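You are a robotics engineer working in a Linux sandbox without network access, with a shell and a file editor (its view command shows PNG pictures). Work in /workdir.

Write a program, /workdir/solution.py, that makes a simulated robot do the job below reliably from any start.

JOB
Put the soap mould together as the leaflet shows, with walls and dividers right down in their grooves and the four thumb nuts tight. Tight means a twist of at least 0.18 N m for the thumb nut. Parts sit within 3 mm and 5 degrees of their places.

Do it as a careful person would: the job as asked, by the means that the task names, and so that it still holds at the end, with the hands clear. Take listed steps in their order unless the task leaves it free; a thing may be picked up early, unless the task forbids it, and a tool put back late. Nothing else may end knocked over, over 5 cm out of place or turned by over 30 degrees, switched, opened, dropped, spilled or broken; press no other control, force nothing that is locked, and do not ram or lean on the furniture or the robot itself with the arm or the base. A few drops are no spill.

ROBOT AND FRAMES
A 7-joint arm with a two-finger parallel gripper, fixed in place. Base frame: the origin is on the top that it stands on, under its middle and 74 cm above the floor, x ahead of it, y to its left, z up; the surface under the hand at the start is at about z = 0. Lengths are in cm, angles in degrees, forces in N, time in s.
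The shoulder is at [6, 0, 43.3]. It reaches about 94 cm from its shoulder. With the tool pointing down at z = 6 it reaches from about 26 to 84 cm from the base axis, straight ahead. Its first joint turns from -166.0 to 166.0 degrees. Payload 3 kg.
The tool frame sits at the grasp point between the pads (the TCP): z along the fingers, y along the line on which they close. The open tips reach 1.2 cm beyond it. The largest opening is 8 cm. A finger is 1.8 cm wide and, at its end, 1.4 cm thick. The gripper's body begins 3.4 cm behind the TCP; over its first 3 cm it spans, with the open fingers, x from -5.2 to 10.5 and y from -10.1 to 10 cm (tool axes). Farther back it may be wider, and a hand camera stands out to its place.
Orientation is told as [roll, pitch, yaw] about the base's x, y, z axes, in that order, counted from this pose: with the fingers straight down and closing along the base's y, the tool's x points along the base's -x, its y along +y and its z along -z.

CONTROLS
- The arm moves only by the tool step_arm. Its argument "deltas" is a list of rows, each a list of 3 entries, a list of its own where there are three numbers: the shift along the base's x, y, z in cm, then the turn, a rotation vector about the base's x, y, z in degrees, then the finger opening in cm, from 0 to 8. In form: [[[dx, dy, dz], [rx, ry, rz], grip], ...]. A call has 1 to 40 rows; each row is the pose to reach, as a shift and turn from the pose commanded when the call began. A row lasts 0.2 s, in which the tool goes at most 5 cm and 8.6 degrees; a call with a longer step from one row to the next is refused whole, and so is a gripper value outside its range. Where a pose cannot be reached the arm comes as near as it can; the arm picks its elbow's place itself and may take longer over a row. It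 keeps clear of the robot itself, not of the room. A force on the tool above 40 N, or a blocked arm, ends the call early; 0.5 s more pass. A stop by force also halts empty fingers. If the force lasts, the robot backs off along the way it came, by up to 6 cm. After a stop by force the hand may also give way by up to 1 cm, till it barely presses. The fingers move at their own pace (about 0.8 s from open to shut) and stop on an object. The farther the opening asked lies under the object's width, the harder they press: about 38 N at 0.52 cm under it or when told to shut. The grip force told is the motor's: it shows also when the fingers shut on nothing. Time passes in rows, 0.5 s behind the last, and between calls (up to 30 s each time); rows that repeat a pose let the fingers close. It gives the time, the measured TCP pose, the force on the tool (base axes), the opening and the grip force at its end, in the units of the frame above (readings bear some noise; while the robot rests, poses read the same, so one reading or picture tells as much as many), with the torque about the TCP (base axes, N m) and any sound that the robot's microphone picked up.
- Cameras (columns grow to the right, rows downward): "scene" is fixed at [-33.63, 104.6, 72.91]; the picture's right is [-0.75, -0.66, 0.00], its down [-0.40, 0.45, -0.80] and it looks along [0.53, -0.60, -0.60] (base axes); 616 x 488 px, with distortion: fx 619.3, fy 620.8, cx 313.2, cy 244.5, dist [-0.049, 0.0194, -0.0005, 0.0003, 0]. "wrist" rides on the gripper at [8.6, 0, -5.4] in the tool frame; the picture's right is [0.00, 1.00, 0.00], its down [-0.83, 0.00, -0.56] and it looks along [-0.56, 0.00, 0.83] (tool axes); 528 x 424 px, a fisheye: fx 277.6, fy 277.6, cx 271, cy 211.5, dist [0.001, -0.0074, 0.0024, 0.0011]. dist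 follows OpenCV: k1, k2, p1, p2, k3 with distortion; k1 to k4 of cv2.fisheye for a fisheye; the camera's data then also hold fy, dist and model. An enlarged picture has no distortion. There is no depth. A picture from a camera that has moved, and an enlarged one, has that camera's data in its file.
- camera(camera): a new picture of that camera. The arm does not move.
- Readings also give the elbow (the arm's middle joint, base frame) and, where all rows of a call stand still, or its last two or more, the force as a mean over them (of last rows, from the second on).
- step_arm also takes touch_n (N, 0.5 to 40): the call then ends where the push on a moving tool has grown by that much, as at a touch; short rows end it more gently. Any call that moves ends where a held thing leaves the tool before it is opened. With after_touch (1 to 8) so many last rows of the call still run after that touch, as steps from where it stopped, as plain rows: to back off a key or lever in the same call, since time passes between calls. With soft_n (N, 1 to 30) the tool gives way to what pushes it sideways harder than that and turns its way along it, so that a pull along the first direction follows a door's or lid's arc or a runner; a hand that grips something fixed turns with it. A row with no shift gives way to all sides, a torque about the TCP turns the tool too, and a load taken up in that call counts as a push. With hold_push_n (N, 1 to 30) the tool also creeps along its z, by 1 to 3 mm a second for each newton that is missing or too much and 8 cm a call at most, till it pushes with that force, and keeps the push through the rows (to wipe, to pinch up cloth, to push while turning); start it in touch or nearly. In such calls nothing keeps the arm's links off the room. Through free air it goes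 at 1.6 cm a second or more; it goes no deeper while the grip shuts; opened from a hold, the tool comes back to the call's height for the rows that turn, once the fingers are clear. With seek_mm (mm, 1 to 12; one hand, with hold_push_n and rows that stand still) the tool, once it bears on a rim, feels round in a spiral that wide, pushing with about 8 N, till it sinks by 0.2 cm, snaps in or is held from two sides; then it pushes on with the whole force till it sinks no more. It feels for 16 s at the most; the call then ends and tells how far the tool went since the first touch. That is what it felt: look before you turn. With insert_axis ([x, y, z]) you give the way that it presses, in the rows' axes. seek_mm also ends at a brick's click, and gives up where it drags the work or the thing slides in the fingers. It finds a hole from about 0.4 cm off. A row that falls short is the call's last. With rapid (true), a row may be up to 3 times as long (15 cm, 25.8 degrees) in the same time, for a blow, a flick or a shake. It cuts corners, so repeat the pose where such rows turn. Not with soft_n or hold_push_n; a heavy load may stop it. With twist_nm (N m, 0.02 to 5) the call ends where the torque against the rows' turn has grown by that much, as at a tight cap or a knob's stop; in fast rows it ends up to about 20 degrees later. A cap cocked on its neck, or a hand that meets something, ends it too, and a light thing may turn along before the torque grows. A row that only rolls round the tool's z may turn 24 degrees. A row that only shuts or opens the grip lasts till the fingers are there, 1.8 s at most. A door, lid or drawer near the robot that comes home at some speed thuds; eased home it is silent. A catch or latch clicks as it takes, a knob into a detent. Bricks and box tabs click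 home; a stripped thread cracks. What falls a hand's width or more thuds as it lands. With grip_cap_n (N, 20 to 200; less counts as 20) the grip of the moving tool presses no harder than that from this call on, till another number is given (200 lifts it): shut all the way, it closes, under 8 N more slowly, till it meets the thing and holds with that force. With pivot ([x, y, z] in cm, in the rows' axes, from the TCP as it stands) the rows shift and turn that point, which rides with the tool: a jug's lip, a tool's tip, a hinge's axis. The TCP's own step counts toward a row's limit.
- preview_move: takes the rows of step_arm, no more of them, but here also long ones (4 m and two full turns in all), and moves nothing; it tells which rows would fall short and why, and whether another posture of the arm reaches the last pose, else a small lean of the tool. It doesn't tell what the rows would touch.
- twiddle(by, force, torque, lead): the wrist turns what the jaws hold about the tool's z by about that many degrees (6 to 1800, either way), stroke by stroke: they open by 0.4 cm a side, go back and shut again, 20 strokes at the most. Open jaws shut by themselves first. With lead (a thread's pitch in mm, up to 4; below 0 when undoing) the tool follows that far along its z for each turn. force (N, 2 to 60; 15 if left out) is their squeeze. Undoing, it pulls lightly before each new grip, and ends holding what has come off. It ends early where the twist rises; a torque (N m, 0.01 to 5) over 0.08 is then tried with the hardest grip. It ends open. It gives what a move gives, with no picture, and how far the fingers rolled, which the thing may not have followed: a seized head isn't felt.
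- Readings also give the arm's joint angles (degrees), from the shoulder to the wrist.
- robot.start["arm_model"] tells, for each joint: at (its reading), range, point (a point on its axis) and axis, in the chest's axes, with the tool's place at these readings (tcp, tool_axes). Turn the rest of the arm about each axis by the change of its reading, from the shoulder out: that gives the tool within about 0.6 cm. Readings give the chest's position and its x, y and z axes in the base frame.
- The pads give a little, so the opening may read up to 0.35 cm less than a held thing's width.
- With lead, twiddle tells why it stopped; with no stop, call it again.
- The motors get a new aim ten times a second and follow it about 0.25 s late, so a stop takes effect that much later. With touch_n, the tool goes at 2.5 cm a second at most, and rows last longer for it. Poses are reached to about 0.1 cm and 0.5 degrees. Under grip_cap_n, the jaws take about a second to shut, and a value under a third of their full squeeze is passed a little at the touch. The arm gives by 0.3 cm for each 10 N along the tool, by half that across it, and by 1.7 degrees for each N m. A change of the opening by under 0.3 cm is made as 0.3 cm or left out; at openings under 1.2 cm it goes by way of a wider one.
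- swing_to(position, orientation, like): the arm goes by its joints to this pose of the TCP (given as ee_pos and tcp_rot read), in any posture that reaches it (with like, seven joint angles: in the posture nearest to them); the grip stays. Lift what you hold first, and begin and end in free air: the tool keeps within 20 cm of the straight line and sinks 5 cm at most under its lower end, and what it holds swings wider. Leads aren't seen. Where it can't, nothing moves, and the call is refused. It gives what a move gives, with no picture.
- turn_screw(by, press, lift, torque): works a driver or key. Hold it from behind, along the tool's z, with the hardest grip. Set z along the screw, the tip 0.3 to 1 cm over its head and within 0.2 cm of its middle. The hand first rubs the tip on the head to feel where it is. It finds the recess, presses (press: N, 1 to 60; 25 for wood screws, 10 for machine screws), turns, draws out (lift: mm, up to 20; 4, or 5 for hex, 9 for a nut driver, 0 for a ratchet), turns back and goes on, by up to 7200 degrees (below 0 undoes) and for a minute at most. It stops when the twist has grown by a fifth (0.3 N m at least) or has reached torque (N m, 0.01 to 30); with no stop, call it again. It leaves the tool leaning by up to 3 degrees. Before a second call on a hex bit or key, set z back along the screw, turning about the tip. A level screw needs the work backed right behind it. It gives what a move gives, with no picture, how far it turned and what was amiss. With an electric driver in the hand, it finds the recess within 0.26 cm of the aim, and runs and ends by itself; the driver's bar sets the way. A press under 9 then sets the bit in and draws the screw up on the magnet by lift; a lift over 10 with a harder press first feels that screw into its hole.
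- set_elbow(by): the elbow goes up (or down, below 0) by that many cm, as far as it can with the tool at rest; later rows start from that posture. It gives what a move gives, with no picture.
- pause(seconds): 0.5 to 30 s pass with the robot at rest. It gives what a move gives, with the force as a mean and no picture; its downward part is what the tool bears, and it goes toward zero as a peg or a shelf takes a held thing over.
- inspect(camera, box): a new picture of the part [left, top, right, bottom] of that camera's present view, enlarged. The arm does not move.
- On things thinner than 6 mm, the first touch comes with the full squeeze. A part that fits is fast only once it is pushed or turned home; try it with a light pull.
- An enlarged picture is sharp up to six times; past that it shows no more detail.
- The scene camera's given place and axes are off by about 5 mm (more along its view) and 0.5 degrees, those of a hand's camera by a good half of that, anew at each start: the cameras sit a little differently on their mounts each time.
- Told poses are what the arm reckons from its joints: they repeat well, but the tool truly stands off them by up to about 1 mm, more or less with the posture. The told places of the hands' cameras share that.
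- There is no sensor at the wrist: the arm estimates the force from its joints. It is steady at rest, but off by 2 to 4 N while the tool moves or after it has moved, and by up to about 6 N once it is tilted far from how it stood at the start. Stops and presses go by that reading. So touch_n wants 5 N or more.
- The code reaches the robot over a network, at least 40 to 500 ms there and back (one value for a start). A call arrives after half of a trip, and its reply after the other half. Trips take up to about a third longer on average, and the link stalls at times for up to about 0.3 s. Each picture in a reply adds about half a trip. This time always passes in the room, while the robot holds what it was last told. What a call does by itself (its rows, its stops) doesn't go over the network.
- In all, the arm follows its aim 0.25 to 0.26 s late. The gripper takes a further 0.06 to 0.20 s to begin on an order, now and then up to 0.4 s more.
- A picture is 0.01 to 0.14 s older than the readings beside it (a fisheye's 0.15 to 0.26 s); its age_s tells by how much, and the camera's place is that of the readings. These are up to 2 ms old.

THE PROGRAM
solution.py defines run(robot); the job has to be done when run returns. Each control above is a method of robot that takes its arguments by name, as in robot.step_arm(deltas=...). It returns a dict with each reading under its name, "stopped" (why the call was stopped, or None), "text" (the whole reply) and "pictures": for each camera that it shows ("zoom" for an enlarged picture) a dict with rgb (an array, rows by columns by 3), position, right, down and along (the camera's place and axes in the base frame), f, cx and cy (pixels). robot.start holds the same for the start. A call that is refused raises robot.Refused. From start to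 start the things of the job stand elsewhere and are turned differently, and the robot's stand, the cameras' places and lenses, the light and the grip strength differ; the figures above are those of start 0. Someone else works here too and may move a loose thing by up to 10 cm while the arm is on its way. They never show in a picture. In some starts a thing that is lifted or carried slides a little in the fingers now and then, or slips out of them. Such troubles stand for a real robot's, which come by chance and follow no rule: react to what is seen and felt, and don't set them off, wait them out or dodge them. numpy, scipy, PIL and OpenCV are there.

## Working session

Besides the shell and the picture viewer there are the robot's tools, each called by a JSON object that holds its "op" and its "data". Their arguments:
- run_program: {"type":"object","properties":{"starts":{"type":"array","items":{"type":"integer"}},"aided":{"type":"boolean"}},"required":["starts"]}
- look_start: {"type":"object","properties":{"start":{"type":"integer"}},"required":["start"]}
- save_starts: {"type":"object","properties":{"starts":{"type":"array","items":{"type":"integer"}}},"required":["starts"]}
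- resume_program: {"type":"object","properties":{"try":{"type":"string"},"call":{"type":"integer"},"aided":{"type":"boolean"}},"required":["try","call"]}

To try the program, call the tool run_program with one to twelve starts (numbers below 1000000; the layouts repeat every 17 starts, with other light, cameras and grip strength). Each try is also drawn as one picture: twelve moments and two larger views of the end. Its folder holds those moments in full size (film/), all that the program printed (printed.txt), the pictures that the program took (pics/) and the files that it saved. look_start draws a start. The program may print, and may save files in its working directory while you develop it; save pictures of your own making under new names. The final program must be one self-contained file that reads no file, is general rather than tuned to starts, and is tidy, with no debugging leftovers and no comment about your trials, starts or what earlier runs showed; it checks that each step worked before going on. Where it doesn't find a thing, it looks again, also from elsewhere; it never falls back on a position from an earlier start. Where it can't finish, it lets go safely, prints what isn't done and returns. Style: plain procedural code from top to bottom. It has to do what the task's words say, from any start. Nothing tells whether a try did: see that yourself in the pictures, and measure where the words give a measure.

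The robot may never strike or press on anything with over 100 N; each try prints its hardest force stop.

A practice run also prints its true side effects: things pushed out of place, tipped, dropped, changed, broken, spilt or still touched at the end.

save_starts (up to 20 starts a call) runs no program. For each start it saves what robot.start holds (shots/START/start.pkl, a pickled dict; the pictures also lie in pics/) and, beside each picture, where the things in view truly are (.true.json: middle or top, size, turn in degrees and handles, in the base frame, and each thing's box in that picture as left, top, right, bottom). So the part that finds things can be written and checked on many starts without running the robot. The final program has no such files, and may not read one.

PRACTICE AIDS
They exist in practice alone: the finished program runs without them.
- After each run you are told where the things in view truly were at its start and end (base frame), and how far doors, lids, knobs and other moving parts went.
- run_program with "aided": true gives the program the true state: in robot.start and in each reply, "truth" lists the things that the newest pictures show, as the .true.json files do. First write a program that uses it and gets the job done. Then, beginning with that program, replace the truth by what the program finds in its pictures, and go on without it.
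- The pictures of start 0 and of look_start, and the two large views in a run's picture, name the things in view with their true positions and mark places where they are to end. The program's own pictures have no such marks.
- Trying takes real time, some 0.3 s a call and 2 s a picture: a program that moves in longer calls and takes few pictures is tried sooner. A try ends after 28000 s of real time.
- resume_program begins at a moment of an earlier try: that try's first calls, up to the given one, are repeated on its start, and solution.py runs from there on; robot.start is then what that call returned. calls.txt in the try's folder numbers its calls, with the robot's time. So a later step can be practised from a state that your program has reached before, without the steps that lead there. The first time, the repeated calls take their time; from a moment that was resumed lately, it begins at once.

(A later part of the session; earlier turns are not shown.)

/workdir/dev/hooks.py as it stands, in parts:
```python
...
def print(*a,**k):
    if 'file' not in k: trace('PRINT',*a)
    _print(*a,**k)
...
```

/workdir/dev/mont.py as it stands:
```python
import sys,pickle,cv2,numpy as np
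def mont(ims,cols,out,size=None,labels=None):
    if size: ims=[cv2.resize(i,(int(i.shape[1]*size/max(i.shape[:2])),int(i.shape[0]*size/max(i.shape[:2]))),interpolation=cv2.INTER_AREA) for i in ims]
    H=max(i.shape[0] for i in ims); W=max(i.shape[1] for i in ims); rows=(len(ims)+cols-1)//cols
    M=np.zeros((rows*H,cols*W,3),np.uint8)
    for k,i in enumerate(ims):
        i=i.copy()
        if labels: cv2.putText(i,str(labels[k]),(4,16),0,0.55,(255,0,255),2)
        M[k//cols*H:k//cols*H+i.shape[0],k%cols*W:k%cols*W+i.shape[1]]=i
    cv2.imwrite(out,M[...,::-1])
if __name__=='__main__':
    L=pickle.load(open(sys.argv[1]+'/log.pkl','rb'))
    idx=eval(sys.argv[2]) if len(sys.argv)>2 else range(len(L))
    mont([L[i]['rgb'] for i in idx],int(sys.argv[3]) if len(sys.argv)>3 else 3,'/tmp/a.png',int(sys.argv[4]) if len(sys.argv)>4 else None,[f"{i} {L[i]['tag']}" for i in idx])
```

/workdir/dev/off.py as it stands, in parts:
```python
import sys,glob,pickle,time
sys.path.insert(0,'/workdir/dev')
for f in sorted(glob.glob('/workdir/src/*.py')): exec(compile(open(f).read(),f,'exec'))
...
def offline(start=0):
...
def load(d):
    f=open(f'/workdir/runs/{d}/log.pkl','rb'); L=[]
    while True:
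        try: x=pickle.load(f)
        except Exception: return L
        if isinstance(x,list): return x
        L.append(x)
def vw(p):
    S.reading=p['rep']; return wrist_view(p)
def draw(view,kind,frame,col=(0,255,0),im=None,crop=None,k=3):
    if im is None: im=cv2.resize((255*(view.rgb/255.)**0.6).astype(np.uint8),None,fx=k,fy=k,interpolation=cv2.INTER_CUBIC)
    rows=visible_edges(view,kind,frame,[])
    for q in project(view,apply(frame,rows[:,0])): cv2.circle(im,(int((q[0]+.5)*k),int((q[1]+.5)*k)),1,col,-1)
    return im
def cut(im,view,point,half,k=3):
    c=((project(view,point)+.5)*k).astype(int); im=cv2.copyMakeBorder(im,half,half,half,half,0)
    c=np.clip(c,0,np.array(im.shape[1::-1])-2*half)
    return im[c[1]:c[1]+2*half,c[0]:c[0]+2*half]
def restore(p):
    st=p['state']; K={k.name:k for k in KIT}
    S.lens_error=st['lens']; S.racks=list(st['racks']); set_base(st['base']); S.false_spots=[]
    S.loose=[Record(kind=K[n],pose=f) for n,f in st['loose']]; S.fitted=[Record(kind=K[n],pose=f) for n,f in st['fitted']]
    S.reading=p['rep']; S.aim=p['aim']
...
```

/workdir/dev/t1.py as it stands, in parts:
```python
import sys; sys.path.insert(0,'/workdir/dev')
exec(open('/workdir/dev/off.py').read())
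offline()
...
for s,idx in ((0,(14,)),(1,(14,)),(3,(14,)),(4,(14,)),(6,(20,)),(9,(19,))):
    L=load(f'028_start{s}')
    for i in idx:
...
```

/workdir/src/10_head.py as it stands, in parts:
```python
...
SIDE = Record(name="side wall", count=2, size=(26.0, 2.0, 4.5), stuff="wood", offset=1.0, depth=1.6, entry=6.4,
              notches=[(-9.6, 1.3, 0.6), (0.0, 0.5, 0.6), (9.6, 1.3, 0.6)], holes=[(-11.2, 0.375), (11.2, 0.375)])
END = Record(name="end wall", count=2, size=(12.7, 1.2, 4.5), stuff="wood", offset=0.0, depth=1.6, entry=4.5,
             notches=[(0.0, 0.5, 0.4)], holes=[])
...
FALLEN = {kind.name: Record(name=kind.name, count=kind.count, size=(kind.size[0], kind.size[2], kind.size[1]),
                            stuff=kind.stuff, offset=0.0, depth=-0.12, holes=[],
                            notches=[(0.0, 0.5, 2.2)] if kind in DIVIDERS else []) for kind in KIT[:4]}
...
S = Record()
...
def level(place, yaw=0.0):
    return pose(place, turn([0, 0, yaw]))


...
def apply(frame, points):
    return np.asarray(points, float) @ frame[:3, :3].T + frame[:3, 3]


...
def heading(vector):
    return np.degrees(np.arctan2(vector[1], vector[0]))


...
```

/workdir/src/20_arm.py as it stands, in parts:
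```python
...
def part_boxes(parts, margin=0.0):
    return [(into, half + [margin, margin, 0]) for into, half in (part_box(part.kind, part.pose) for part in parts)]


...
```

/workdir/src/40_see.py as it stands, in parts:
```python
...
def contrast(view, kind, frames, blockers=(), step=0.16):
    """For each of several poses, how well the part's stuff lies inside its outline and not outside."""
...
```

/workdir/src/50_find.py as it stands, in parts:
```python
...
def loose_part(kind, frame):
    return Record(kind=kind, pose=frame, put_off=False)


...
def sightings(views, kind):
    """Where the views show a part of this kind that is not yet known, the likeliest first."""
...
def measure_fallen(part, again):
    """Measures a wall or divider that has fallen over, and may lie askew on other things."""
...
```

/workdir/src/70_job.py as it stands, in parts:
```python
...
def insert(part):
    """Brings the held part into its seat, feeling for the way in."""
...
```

View /tmp/a.png

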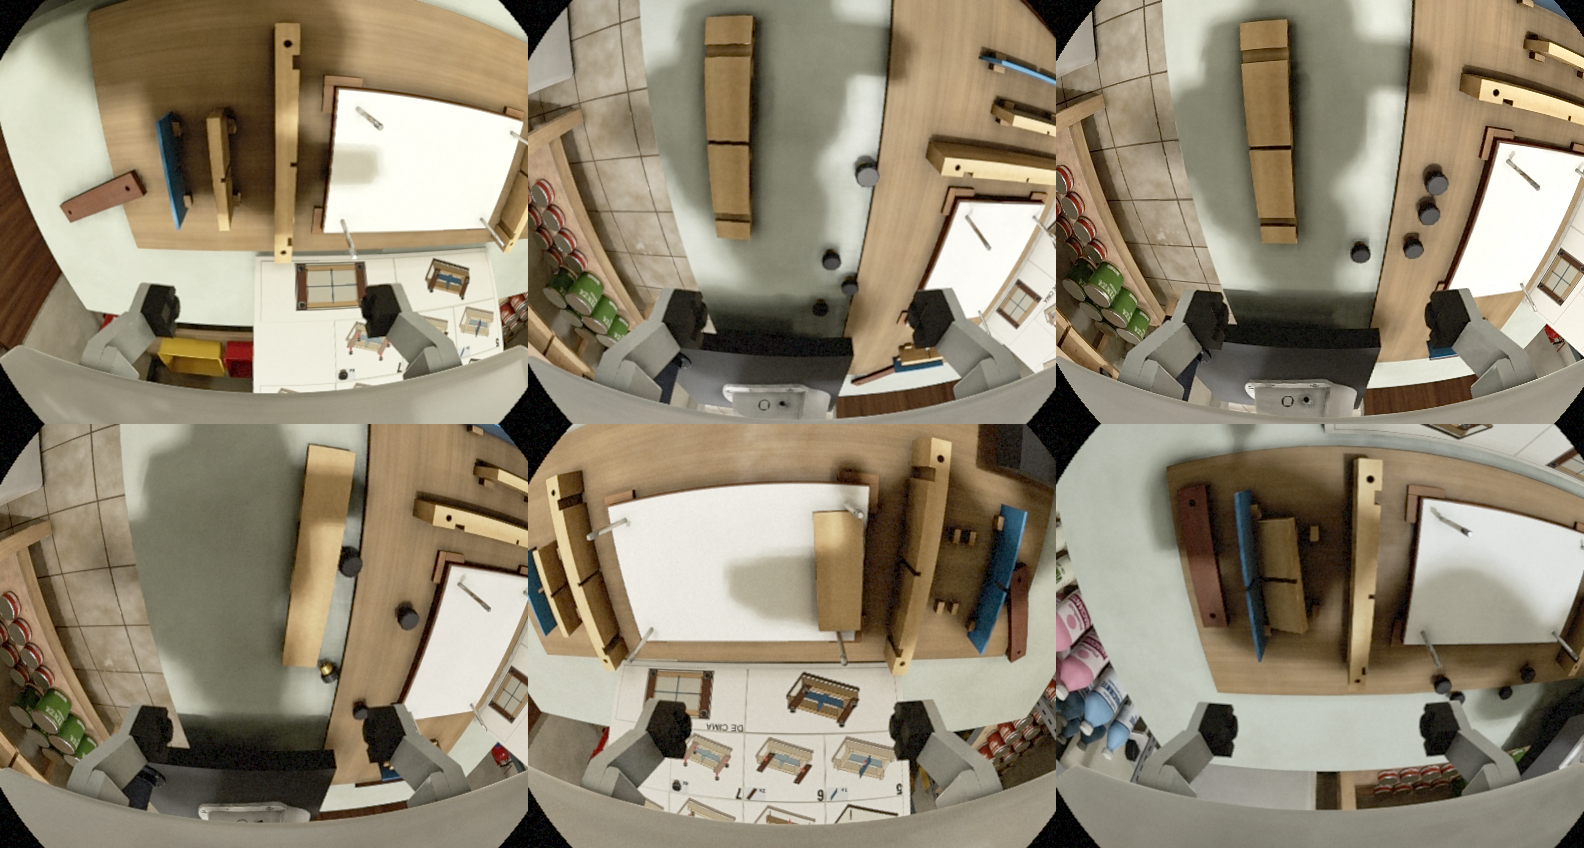

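```bash
cd /workdir; cat > dev/t2.py <<'E'
import sys; sys.path.insert(0,'/workdir/dev')
exec(open('/workdir/dev/off.py').read())
offline()
ims=[]
for s,idx,n,pair in ((0,(13,14),SIDE,(15,16)),(1,(12,13,14),SIDE,(13,14)),(3,(12,13,14),SIDE,(13,14)),(4,(12,13,14),SIDE,(13,14)),(6,(17,18,19,20),END,(19,20)),(9,(17,18,19),END,(18,19)),(9,(19,),END,(22,23))):
    L=load(f'028_start{s}'); K=FALLEN[n.name]; g=None
    for i in idx:
        p=L[i]; restore(p); v=vw(p); t=time.time()
        S.loose=[q for q in S.loose if q.kind is not n]
        tr=[t for t in p['truth'] if t['name']==n.name]
        S.loose+=[loose_part(n,level([*t['centre'][:2],5.7],t['yaw'])) for t in tr if t['tilt']<5 and s]
        r=sightings([v],K); print(s,i,p['tag'],[(f[:3,3].round(1),round(heading(f[:,0]))) for f,_ in r],[(t['centre'],t['yaw'],t['tilt']) for t in tr if t['tilt']>5])
        if r: g=r[0][0]
    views=[vw(L[i]) for i in pair]
    from_two_sides=lambda *a: views
    if g is None: continue
    t=time.time(); f,q=measure_fallen(loose_part(K,g),0); print('   ',apply(f,[0,0,-K.size[2]/2]),Rotation.from_matrix(f[:3,:3]).as_euler('xyz',degrees=True),q,[contrast(v,K,[f],S.screens+part_boxes(S.loose)).round(2) for v in views])
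    ims+=[cut(draw(v,K,f,k=2),v,f[:3,3],260,k=2) for v in views[-1:]]
while len(ims)<6: ims.append(ims[0]*0)
cv2.imwrite('/tmp/a.png',np.vstack([np.hstack(ims[:3]),np.hstack(ims[-3:])])[...,::-1])
E
python dev/t2.py
```

```text
0 13 measure_standing [(array([35.5, 24. ,  4. ]), 0)] []
0 14 search [(array([35.6, 23.9,  4. ]), 176)] []
    [34.41 23.    1.88] [  24.04    0.01 -179.91] 0.6384615384615384 [array([0.42]), array([0.79])]
1 12 run [(array([-0.5, 46.7,  4. ]), 92)] [([-1.3, 50.5, 1.0], -94.0, 90)]
1 13 measure_standing [] [([-1.3, 50.5, 1.0], -94.0, 90)]
1 14 search [(array([35.1, 48.3,  4. ]), 0), (array([-0.8, 49.6,  4. ]), 84), (array([37.3, 54.7,  4. ]), 0)] [([-1.3, 50.5, 1.0], -94.0, 90)]
    [32.75 48.97  2.73] [-30.2    3.33  -1.16] 0.5878787878787879 [array([0.6]), array([0.62])]
3 12 run [(array([ 1.4, 43.9,  4. ]), 84)] [([0.8, 47.2, 1.0], -90.0, 90)]
3 13 measure_standing [(array([ 2.1, 43.7,  4. ]), 88)] [([0.8, 47.2, 1.0], -90.0, 90)]
3 14 search [(array([35. , 54.4,  4. ]), 4), (array([ 1.3, 46.6,  4. ]), 88)] [([0.8, 47.2, 1.0], -90.0, 90)]
    [33.32 53.58  3.94] [-21.6    9.59  -0.33] 0.5357142857142857 [array([0.63]), array([0.48])]
4 12 run [(array([34.8, 53.5,  4. ]), 0), (array([ 9.4, 44.2,  4. ]), 92)] [([10.0, 47.1, 1.0], -95.0, 90)]
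4 13 measure_standing [(array([ 9.5, 43.7,  4. ]), 92)] [([10.0, 47.1, 1.0], -95.0, 90)]
4 14 search [(array([35.2, 54.4,  4. ]), 4), (array([10. , 46.5,  4. ]), 88)] [([10.0, 47.1, 1.0], -95.0, 90)]
    [33.06 53.31  5.13] [ 0.7  13.4  -3.85] 0.4939759036144578 [array([0.]), array([0.58])]
6 17 run [(array([27.8, 35.2,  3.2]), 92), (array([18.7, 37.1,  3.2]), 84), (array([28.3, 33.5,  8.9]), 96)] [([28.2, 34.6, 3.8], 94.0, 90)]
6 18 look_at_mould [(array([27.6, 35.1,  3.2]), 92), (array([59.5, 34. ,  3.2]), 92), (array([29.2, 34. ,  8.9]), 96), (array([18.5, 34.2,  3.2]), 88)] [([28.2, 34.6, 3.8], 94.0, 90)]
6 19 measure_standing [(array([28. , 35.1,  3.2]), 100), (array([19.2, 31.5,  3.2]), 92), (array([28. , 32. ,  8.9]), 96)] [([28.2, 34.6, 3.8], 94.0, 90)]
6 20 search [(array([19.4, 31.6,  3.2]), 96), (array([28.5, 35.1,  3.2]), 96), (array([27.9, 32.2,  8.9]), 92), (array([59.7, 34.1,  3.2]), 92)] [([28.2, 34.6, 3.8], 94.0, 90)]
    [19.31 31.72  2.59] [-9.71  1.92 94.76] 0.5523809523809524 [array([0.73]), array([0.64])]
9 17 run [(array([35.3, 59.5,  3.2]), 12), (array([34.5, 67.3,  3.2]), 0)] [([34.3, 68.6, 2.7], -176.0, 114)]
9 18 measure_standing [(array([34.5, 67.5,  3.2]), 0), (array([29.2, 59.6,  3.2]), 4), (array([45. , 49.5,  3.2]), 96)] [([34.3, 68.6, 2.7], -176.0, 114)]
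9 19 search [(array([46.3, 33.8,  3.2]), 104), (array([29. , 59.8,  3.2]), 8), (array([34.5, 67.7,  3.2]), 0)] [([34.3, 68.6, 2.7], -176.0, 114)]
    [45.58 35.22  1.63] [24.6  -6.22 90.52] 0.8387096774193549 [array([0.]), array([0.61])]
9 19 search [(array([46.3, 33.8,  3.2]), 104), (array([29. , 59.8,  3.2]), 8), (array([34.5, 67.7,  3.2]), 0)] [([34.3, 68.6, 2.7], -176.0, 114)]
    [45.71 36.44  1.43] [25.06 -0.57 90.47] 0.6217948717948718 [array([0.65]), array([0.62])]
```

```bash
cd /workdir; wc -l src/*.py; cat src/10_head.py src/20_arm.py
```

```text
  137 src/10_head.py
  238 src/20_arm.py
  113 src/30_cam.py
  241 src/40_see.py
  413 src/50_find.py
  434 src/60_handle.py
  296 src/70_job.py
 1872 total
"""Puts the soap mould together: side walls, end walls, dividers, clamp bars, thumb nuts.

Lengths are in cm and angles in degrees. A pose is a 4 x 4 matrix. A part's own frame sits in the
middle of its top face, with x along its length, y toward its grooves and z up.
"""
import itertools
from types import SimpleNamespace as Record

import cv2
import numpy as np
from scipy import ndimage
from scipy.optimize import differential_evolution, least_squares, linprog
from scipy.spatial.transform import Rotation

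# The kit. Notches are (place along the length, width, depth) and holes (place, radius). A part is
# held so far off its middle and so deep under its top; it starts to engage so high over its seat.
BASE = Record(name="base", size=(26.6, 17.2, 0.2), stuff="white", notches=[], holes=[])
SIDE = Record(name="side wall", count=2, size=(26.0, 2.0, 4.5), stuff="wood", offset=1.0, depth=1.6, entry=6.4,
              notches=[(-9.6, 1.3, 0.6), (0.0, 0.5, 0.6), (9.6, 1.3, 0.6)], holes=[(-11.2, 0.375), (11.2, 0.375)])
END = Record(name="end wall", count=2, size=(12.7, 1.2, 4.5), stuff="wood", offset=0.0, depth=1.6, entry=4.5,
             notches=[(0.0, 0.5, 0.4)], holes=[])
LONG = Record(name="long divider", count=1, size=(18.7, 0.4, 4.4), stuff="blue", offset=1.0, depth=1.6, entry=4.5,
              notches=[(0.0, 0.5, 0.4)], holes=[])
SHORT = Record(name="short divider", count=1, size=(12.7, 0.4, 4.4), stuff="blue", offset=-1.7, depth=1.6, entry=4.5,
               notches=[], holes=[])
BAR = Record(name="clamp bar", count=2, size=(17.0, 3.4, 1.2), stuff="red", offset=0.0, depth=-0.12, entry=1.9,
             notches=[], holes=[(-6.8, 0.4), (6.8, 0.4)])
NUT = Record(name="thumb nut", count=4, size=(2.6, 2.6, 2.4), stuff="black", entry=0.7, notches=[], holes=[])
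KIT, DIVIDERS = [SIDE, END, LONG, SHORT, BAR, NUT], [LONG, SHORT]

# A wall or divider that has fallen over counts as a flat part of its own, a divider's slot toward y.
FALLEN = {kind.name: Record(name=kind.name, count=kind.count, size=(kind.size[0], kind.size[2], kind.size[1]),
                            stuff=kind.stuff, offset=0.0, depth=-0.12, holes=[],
                            notches=[(0.0, 0.5, 2.2)] if kind in DIVIDERS else []) for kind in KIT[:4]}
TOP_OUTWARD, BESIDE = {LONG.name: (0,), SHORT.name: (180,)}, 4.5
STUD_U, STUD_V, STUD_HEIGHT, STUD_RADIUS = 11.2, 6.8, 6.4, 0.3
KNOB_RADIUS, KNOB_HEIGHT, COLLAR_RADIUS, THREAD_LEAD = 1.27, 1.25, 0.85, 1.0
TWIST, LEAST_TWIST, LEAST_ROLL = 0.25, 0.21, 1300.0
BOARD_TOP, BASE_TOP = 1.2, 3.2
BOARD = ((-40.0, -19.5, -BASE_TOP), (40.0, 13.5, BOARD_TOP - BASE_TOP))
RACK_PLACES = {END.name: 4.5, LONG.name: 7.0, SHORT.name: 4.5}
ON_FLAT = (0.3, 0.3, 0.003, 0.01, 0.01, 1.5)

# Colour weights that are higher on a stuff than round it, and their least sum for each unit of brightness.
LIKENESS = {"white": np.array([0, 0, 1.0]), "wood": np.array([0, 1.0, -1.0]), "blue": np.array([-1.0, 0, 1.0]),
            "red": np.array([1.0, -1.7, 0]), "black": np.array([-1.0, 0, 0])}
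LEAST = {"white": 0.75, "wood": 0.15, "blue": 0.15, "red": -0.05}

# The robot: its hand as boxes in the tool frame, its camera's mount and the stand under it.
TIP = 1.2
HAND_BOXES = [((-2.1, -10.1, -10.0), (2.1, 10.1, -3.4)), ((-5.2, -1.7, -8.2), (-3.0, 1.7, -4.6)),
              ((-4.5, -4.5, -17.0), (4.5, 4.5, -10.0))]
CAMERA_OUTLINE = [(7.6, -6.3), (8.6, -5.6), (9.6, -5.0), (10.9, -7.0), (9.0, -8.3), (6.0, -7.4), (4.0, -8.4)]
LENS = np.array([8.6, 0.0, -5.43])
STAND = ((-20.5, -12.5, 6.8), (15.2, 21.3, 10.2))
SHOULDER = np.array([6.0, 0.0])
DOWN = np.diag([-1.0, 1.0, -1.0])
UP = np.array([0.0, 0.0, 1.0])
TRAVEL_Z, LOOKOUT_Z = 15.5, 34.0
PATIENCE = 1000.0
SEARCH_PLACES = np.array([(u, v, -BASE_TOP) for u, v in (
    (35, -1), (10, -19), (-8, -19), (-35, -1), (-46, -6), (-22, -22), (0, -30), (22, -22), (46, -6), (24, 6), (0, 0), (-24, 6))])

S = Record()


class Trouble(Exception):
    """A step did not work out."""


# ---------------------------------------------------------------- poses

def turn(vector):
    return cv2.Rodrigues(np.radians(np.array(vector, float)))[0]


def turn_vector(matrix):
    return Rotation.from_matrix(matrix).as_rotvec(degrees=True)


def pose(place=(0, 0, 0), axes=np.eye(3)):
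    result = np.eye(4)
    result[:3, :3], result[:3, 3] = axes, place
    return result


def level(place, yaw=0.0):
    return pose(place, turn([0, 0, yaw]))


def hand_down(place, yaw):
    """The tool pointing down, its camera looking toward the given yaw."""
    return pose(place, turn([0, 0, yaw]) @ DOWN)


def shifted(frame, shift):
    return pose(frame[:3, 3] + shift, frame[:3, :3])


def apply(frame, points):
    return np.asarray(points, float) @ frame[:3, :3].T + frame[:3, 3]


def inv(frame):
    return np.linalg.inv(frame)


def unit(vector):
    return vector / (np.linalg.norm(vector, axis=-1, keepdims=True) + 1e-12)


def heading(vector):
    return np.degrees(np.arctan2(vector[1], vector[0]))


def wrap(angle, low=-180.0):
    return (angle - low) % 360 + low


def tilt(frame):
    return np.degrees(np.arccos(np.clip(frame[2, 2], -1, 1)))


def level_way(yaw):
    return np.array([np.cos(np.radians(yaw)), np.sin(np.radians(yaw)), 0.0])


def nudged(frame, change):
    """A pose shifted along and turned about its own axes."""
    return frame @ pose(change[:3], turn(change[3:]))


def apart(a, b):
    """The level distance between two poses."""
    return np.linalg.norm(a[:2, 3] - b[:2, 3])


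# ---------------------------------------------------------------- reach and clearance

def forward(joints):
    """The tool's pose, the Jacobian and the joints' places for given joint angles."""
    model, frame, axes, places = S.model, pose(S.chest), [], []
    for axis, point, angle in zip(model["axis"], model["point"], np.asarray(joints) - model["at"]):
        axis = unit(np.array(axis))
        axes.append(frame[:3, :3] @ axis)
        places.append(apply(frame, point))
        rotation = turn(axis * angle)
        frame = frame @ pose(point - rotation @ point, rotation)
    tool = frame @ pose(model["tcp"], np.array(model["tool_axes"]).T)
    axes, places = np.array(axes), np.array(places)
    return tool, np.vstack([np.cross(axes, tool[:3, 3] - places).T, 30 * axes.T]), places


def posture(tool):
    """Joint angles with the elbow up that reach a pose, or None."""
    low, high = np.array(S.model["range"]).T + np.array([[2, 2, 144, 24, 2, 2, 8], [-2, -2, -144, -1, -2, -2, -8]])
    bearing = heading(tool[:2, 3] - SHOULDER)
    joints = np.array([bearing, 25, 0, 115, 0, 40, wrap(bearing + 90 - heading(tool[:, 1]), -225)])
    for count in range(45):
        now, jacobian, _ = forward(joints)
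        error = np.r_[tool[:3, 3] - now[:3, 3], 30 * np.radians(turn_vector(tool[:3, :3] @ now[:3, :3].T))]
        if count > 12 and np.linalg.norm(error) < 0.03:
            return joints if low[6] < joints[6] < high[6] else None
        pull = -np.radians(joints) * [0, 0, 0.3, 0, 0.15, 0, 0] * (count < 25)
        damping = np.eye(6) * (4 if count < 10 else 0.3)
        change = pull + jacobian.T @ np.linalg.solve(jacobian @ jacobian.T + damping, error - jacobian @ pull)
        joints = np.clip(joints + np.degrees(change) / max(1, abs(change).max() / 0.3), low, high)
    return None


def box(frame, low, high):
    """A box as the way into its frame and its half sizes."""
    low, high = np.array(low, float), np.array(high, float)
    return inv(frame @ pose((low + high) / 2)), (high - low) / 2


def part_box(kind, frame):
    length, width, height = kind.size
    return box(frame, (-length / 2, -width / 2, -height), (length / 2, width / 2, 0))


def box_points(low, high, gap):
    sides = [np.linspace(a, b, int(np.ceil((b - a) / gap)) + 1) for a, b in zip(low, high)]
    points = np.stack(np.meshgrid(*sides), -1).reshape(-1, 3)
    return points[(np.isclose(points, low) | np.isclose(points, high)).any(1)]


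def part_points(kind):
    length, width, height = kind.size
    return box_points((-length / 2, -width / 2, -height), (length / 2, width / 2, 0), 0.8)


def finger_boxes(opening):
    half = opening / 2
    one = [((-0.9, half, -1.0), (0.9, half + 1.4, TIP)), ((-1.05, half + 0.8, -3.4), (1.05, half + 2.5, -1.0))]
    return one + [((low[0], -high[1], low[2]), (high[0], -low[1], high[2])) for low, high in one]


def hand_points(opening):
    return np.vstack([S.body_points] + [box_points(low, high, 0.7) for low, high in finger_boxes(opening)])


def box_gaps(points, boxes):
    """Each point's distance to the nearest box; below zero inside."""
    result = np.full(len(points), 99.0)
    for into, half in boxes:
        out = abs(apply(into, points)) - half
        result = np.minimum(result, np.linalg.norm(np.maximum(out, 0), axis=1) + np.minimum(out.max(1), 0))
    return result


def gaps(points, boxes):
    """Each point's distance to the nearest box or the table."""
    return np.minimum(points[:, 2], box_gaps(points, boxes))


def part_boxes(parts, margin=0.0):
    return [(into, half + [margin, margin, 0]) for into, half in (part_box(part.kind, part.pose) for part in parts)]


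def obstacles(skip=None):
    """Boxes round everything known, except for one part."""
    return S.fixtures + part_boxes([part for part in S.loose + S.fitted if part is not skip])


def clearance(tool, opening, skip=None):
    """The room round the fingers, or that round the hand less a margin if this is less."""
    near = [(into, half) for into, half in obstacles(skip) if (abs(apply(into, tool[:3, 3])) < half + 20).all()]
    room = gaps(apply(tool, hand_points(opening)), near)
    room[:len(S.body_points)] -= 0.4
    return room.min()


def reachable(tool):
    """Whether the arm reaches a pose with its wrist clear of things."""
    wrist = apply(tool, [0, 0, -20.7]) - [*SHOULDER, S.chest[2]]
    joints = posture(tool) if np.linalg.norm(wrist) < 82 else None
    return joints is not None and gaps(forward(joints)[2][5:7], S.fixtures).min() > 6.5


# ---------------------------------------------------------------- moving

def measured():
    axes = Rotation.from_euler("xyz", S.reading["tcp_rot"], degrees=True).as_matrix() @ DOWN
    return pose(S.reading["ee_pos"], axes)


def check_load():
    """Keeps track of the part in the hand, and makes sure that the fingers still have it."""
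    part = S.held
    if part is not None:
        part.pose = S.aim @ part.in_hand
        if "left the tool" in str(S.reading["stopped"]) or S.reading["gripper_width"] < 0.4 * part.kind.size[1]:
            S.held, S.dropped, S.way_out = None, part, []
            raise Trouble(f"the {part.kind.name} has slipped out of the fingers")


def run_rows(poses, opening=None, **options):
    """Sends the tool through the poses; tells whether it got to the last one unhindered."""
    opening = S.opening if opening is None else opening
    start = S.aim
    rows = [[(row[:3, 3] - start[:3, 3]).tolist(), turn_vector(row[:3, :3] @ start[:3, :3].T).tolist(),
             float(opening)] for row in poses]
    try:
        S.reading = S.robot.step_arm(deltas=rows, **options)
    except S.robot.Refused as refusal:
        raise Trouble(f"a move was refused ({refusal})")
    S.opening, now = opening, measured()
    off = np.linalg.norm(now[:3, 3] - poses[-1][:3, 3])
    twist = np.linalg.norm(turn_vector(now[:3, :3] @ poses[-1][:3, :3].T))
    arrived = not S.reading["stopped"] and off < 0.7 and twist < 2.5 and "hold_push_n" not in options
    S.aim = poses[-1] if arrived else now
    check_load()
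    return arrived


def line(start, end, stride=3.0, swing=7.0):
    shift, spin = end[:3, 3] - start[:3, 3], turn_vector(end[:3, :3] @ start[:3, :3].T)
    count = int(min(38, max(1, np.ceil(np.linalg.norm(shift) / stride), np.ceil(np.linalg.norm(spin) / swing))))
    return [pose(start[:3, 3] + shift * k / count, turn(spin * k / count) @ start[:3, :3])
            for k in range(1, count + 1)]


def move(goal, opening=None, stride=3.0, **options):
    """A straight move; tells whether the tool arrived."""
    return run_rows(line(S.aim, goal, stride) + [goal], opening, **options)


def set_fingers(opening):
    run_rows([S.aim], opening)
    return S.reading["gripper_width"]


def overhead(tool):
    """The nearest pose in free air at travelling height with the same attitude, or None."""
    outward = unit(np.array([*(tool[:2, 3] - SHOULDER), 0]))
    sense = 1 if np.linalg.norm(tool[:2, 3] - SHOULDER) < 50 else -1
    for step in (0, 1.5, 3, 5, 7, 10, 14):
        top = shifted(tool, UP * max(0, TRAVEL_Z - tool[2, 3]) + sense * step * outward)
        if clearance(top, S.opening) > 1.0 and reachable(top):
            return top
    return None


def swung(goal, joints):
    """One move by the joints; tells whether the robot took it."""
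    angles = Rotation.from_matrix(goal[:3, :3] @ DOWN).as_euler("xyz", degrees=True)
    try:
        S.reading = S.robot.swing_to(position=goal[:3, 3].tolist(), orientation=angles.tolist(),
                                     like=joints.tolist())
    except S.robot.Refused:
        trace("refused", S.aim, goal, joints.round(), S.reading["joint angles"])
        return False
    arrived = not S.reading["stopped"] and np.linalg.norm(measured()[:3, 3] - goal[:3, 3]) < 1.0
    S.aim = goal if arrived else measured()
    check_load()
    if not arrived:
        raise Trouble(f"a move was stopped ({S.reading['stopped']})")
    return True


def clear_way(way, slack):
    """Whether the hand and its load have about as much room along a way as at its ends."""
    points, boxes = hand_points(S.opening), obstacles()
    if S.held is not None:
        points = np.vstack([points, apply(S.held.in_hand, part_points(S.held.kind))])
    room = [gaps(apply(tool, points), boxes).min() for tool in way]
    return min(room) > min(room[0], room[-1], 3.0) - slack


def swing(goal, splits=3):
    """A move by the joints, cut into shorter ones where it is refused or would bulge out into something."""
    joints, now = posture(goal), np.array(S.reading["joint angles"])
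    if joints is None:
        raise Trouble("a place is out of reach")
    way = [forward(now + (joints - now) * share)[0] for share in np.linspace(0, 1, 13)]
    if clear_way(way, 0.6 if splits else 1.5) and swung(goal, joints):
        return
    halfway = (S.aim[:3, 3] + goal[:3, 3]) / 2
    for place in (halfway + 2 * UP, way[6][:3, 3] + 4 * UP, way[6][:3, 3] + 10 * UP) if splits else ():
        middle = overhead(pose(place, way[6][:3, :3]))
        if middle is not None:
            swing(middle, splits - 1)
            swing(goal, splits - 1)
            return
    if not (clear_way(line(S.aim, goal), 0.6) and move(goal)):
        raise Trouble("the arm finds no free way")


def rise():
    """Takes the tool up to travelling height: the way it came down, or else straight up."""
    way, S.way_out = S.way_out or [shifted(S.aim, UP * np.clip(TRAVEL_Z - S.aim[2, 3], 0, 5))], []
    if S.aim[2, 3] < TRAVEL_Z - 0.1:
        for step in way:
            if step[2, 3] > S.aim[2, 3] + 0.1 and not move(step, stride=1.5):
                break
    if S.aim[2, 3] < TRAVEL_Z - 0.1:
        top = overhead(S.aim)
        if not move(shifted(S.aim, UP * (TRAVEL_Z - S.aim[2, 3])) if top is None else top) and S.aim[2, 3] < 13:
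            raise Trouble("the way up is blocked")


def travel(goal):
    """Goes over everything to a pose in free air."""
    rise()
    if not (apart(S.aim, goal) < 6 and posture_change(goal) < 20 and move(goal)):
        swing(goal)


def posture_change(goal):
    """The largest change of a joint angle that a pose takes."""
    joints = posture(goal)
    return 999.0 if joints is None else abs(joints - S.reading["joint angles"]).max()
```

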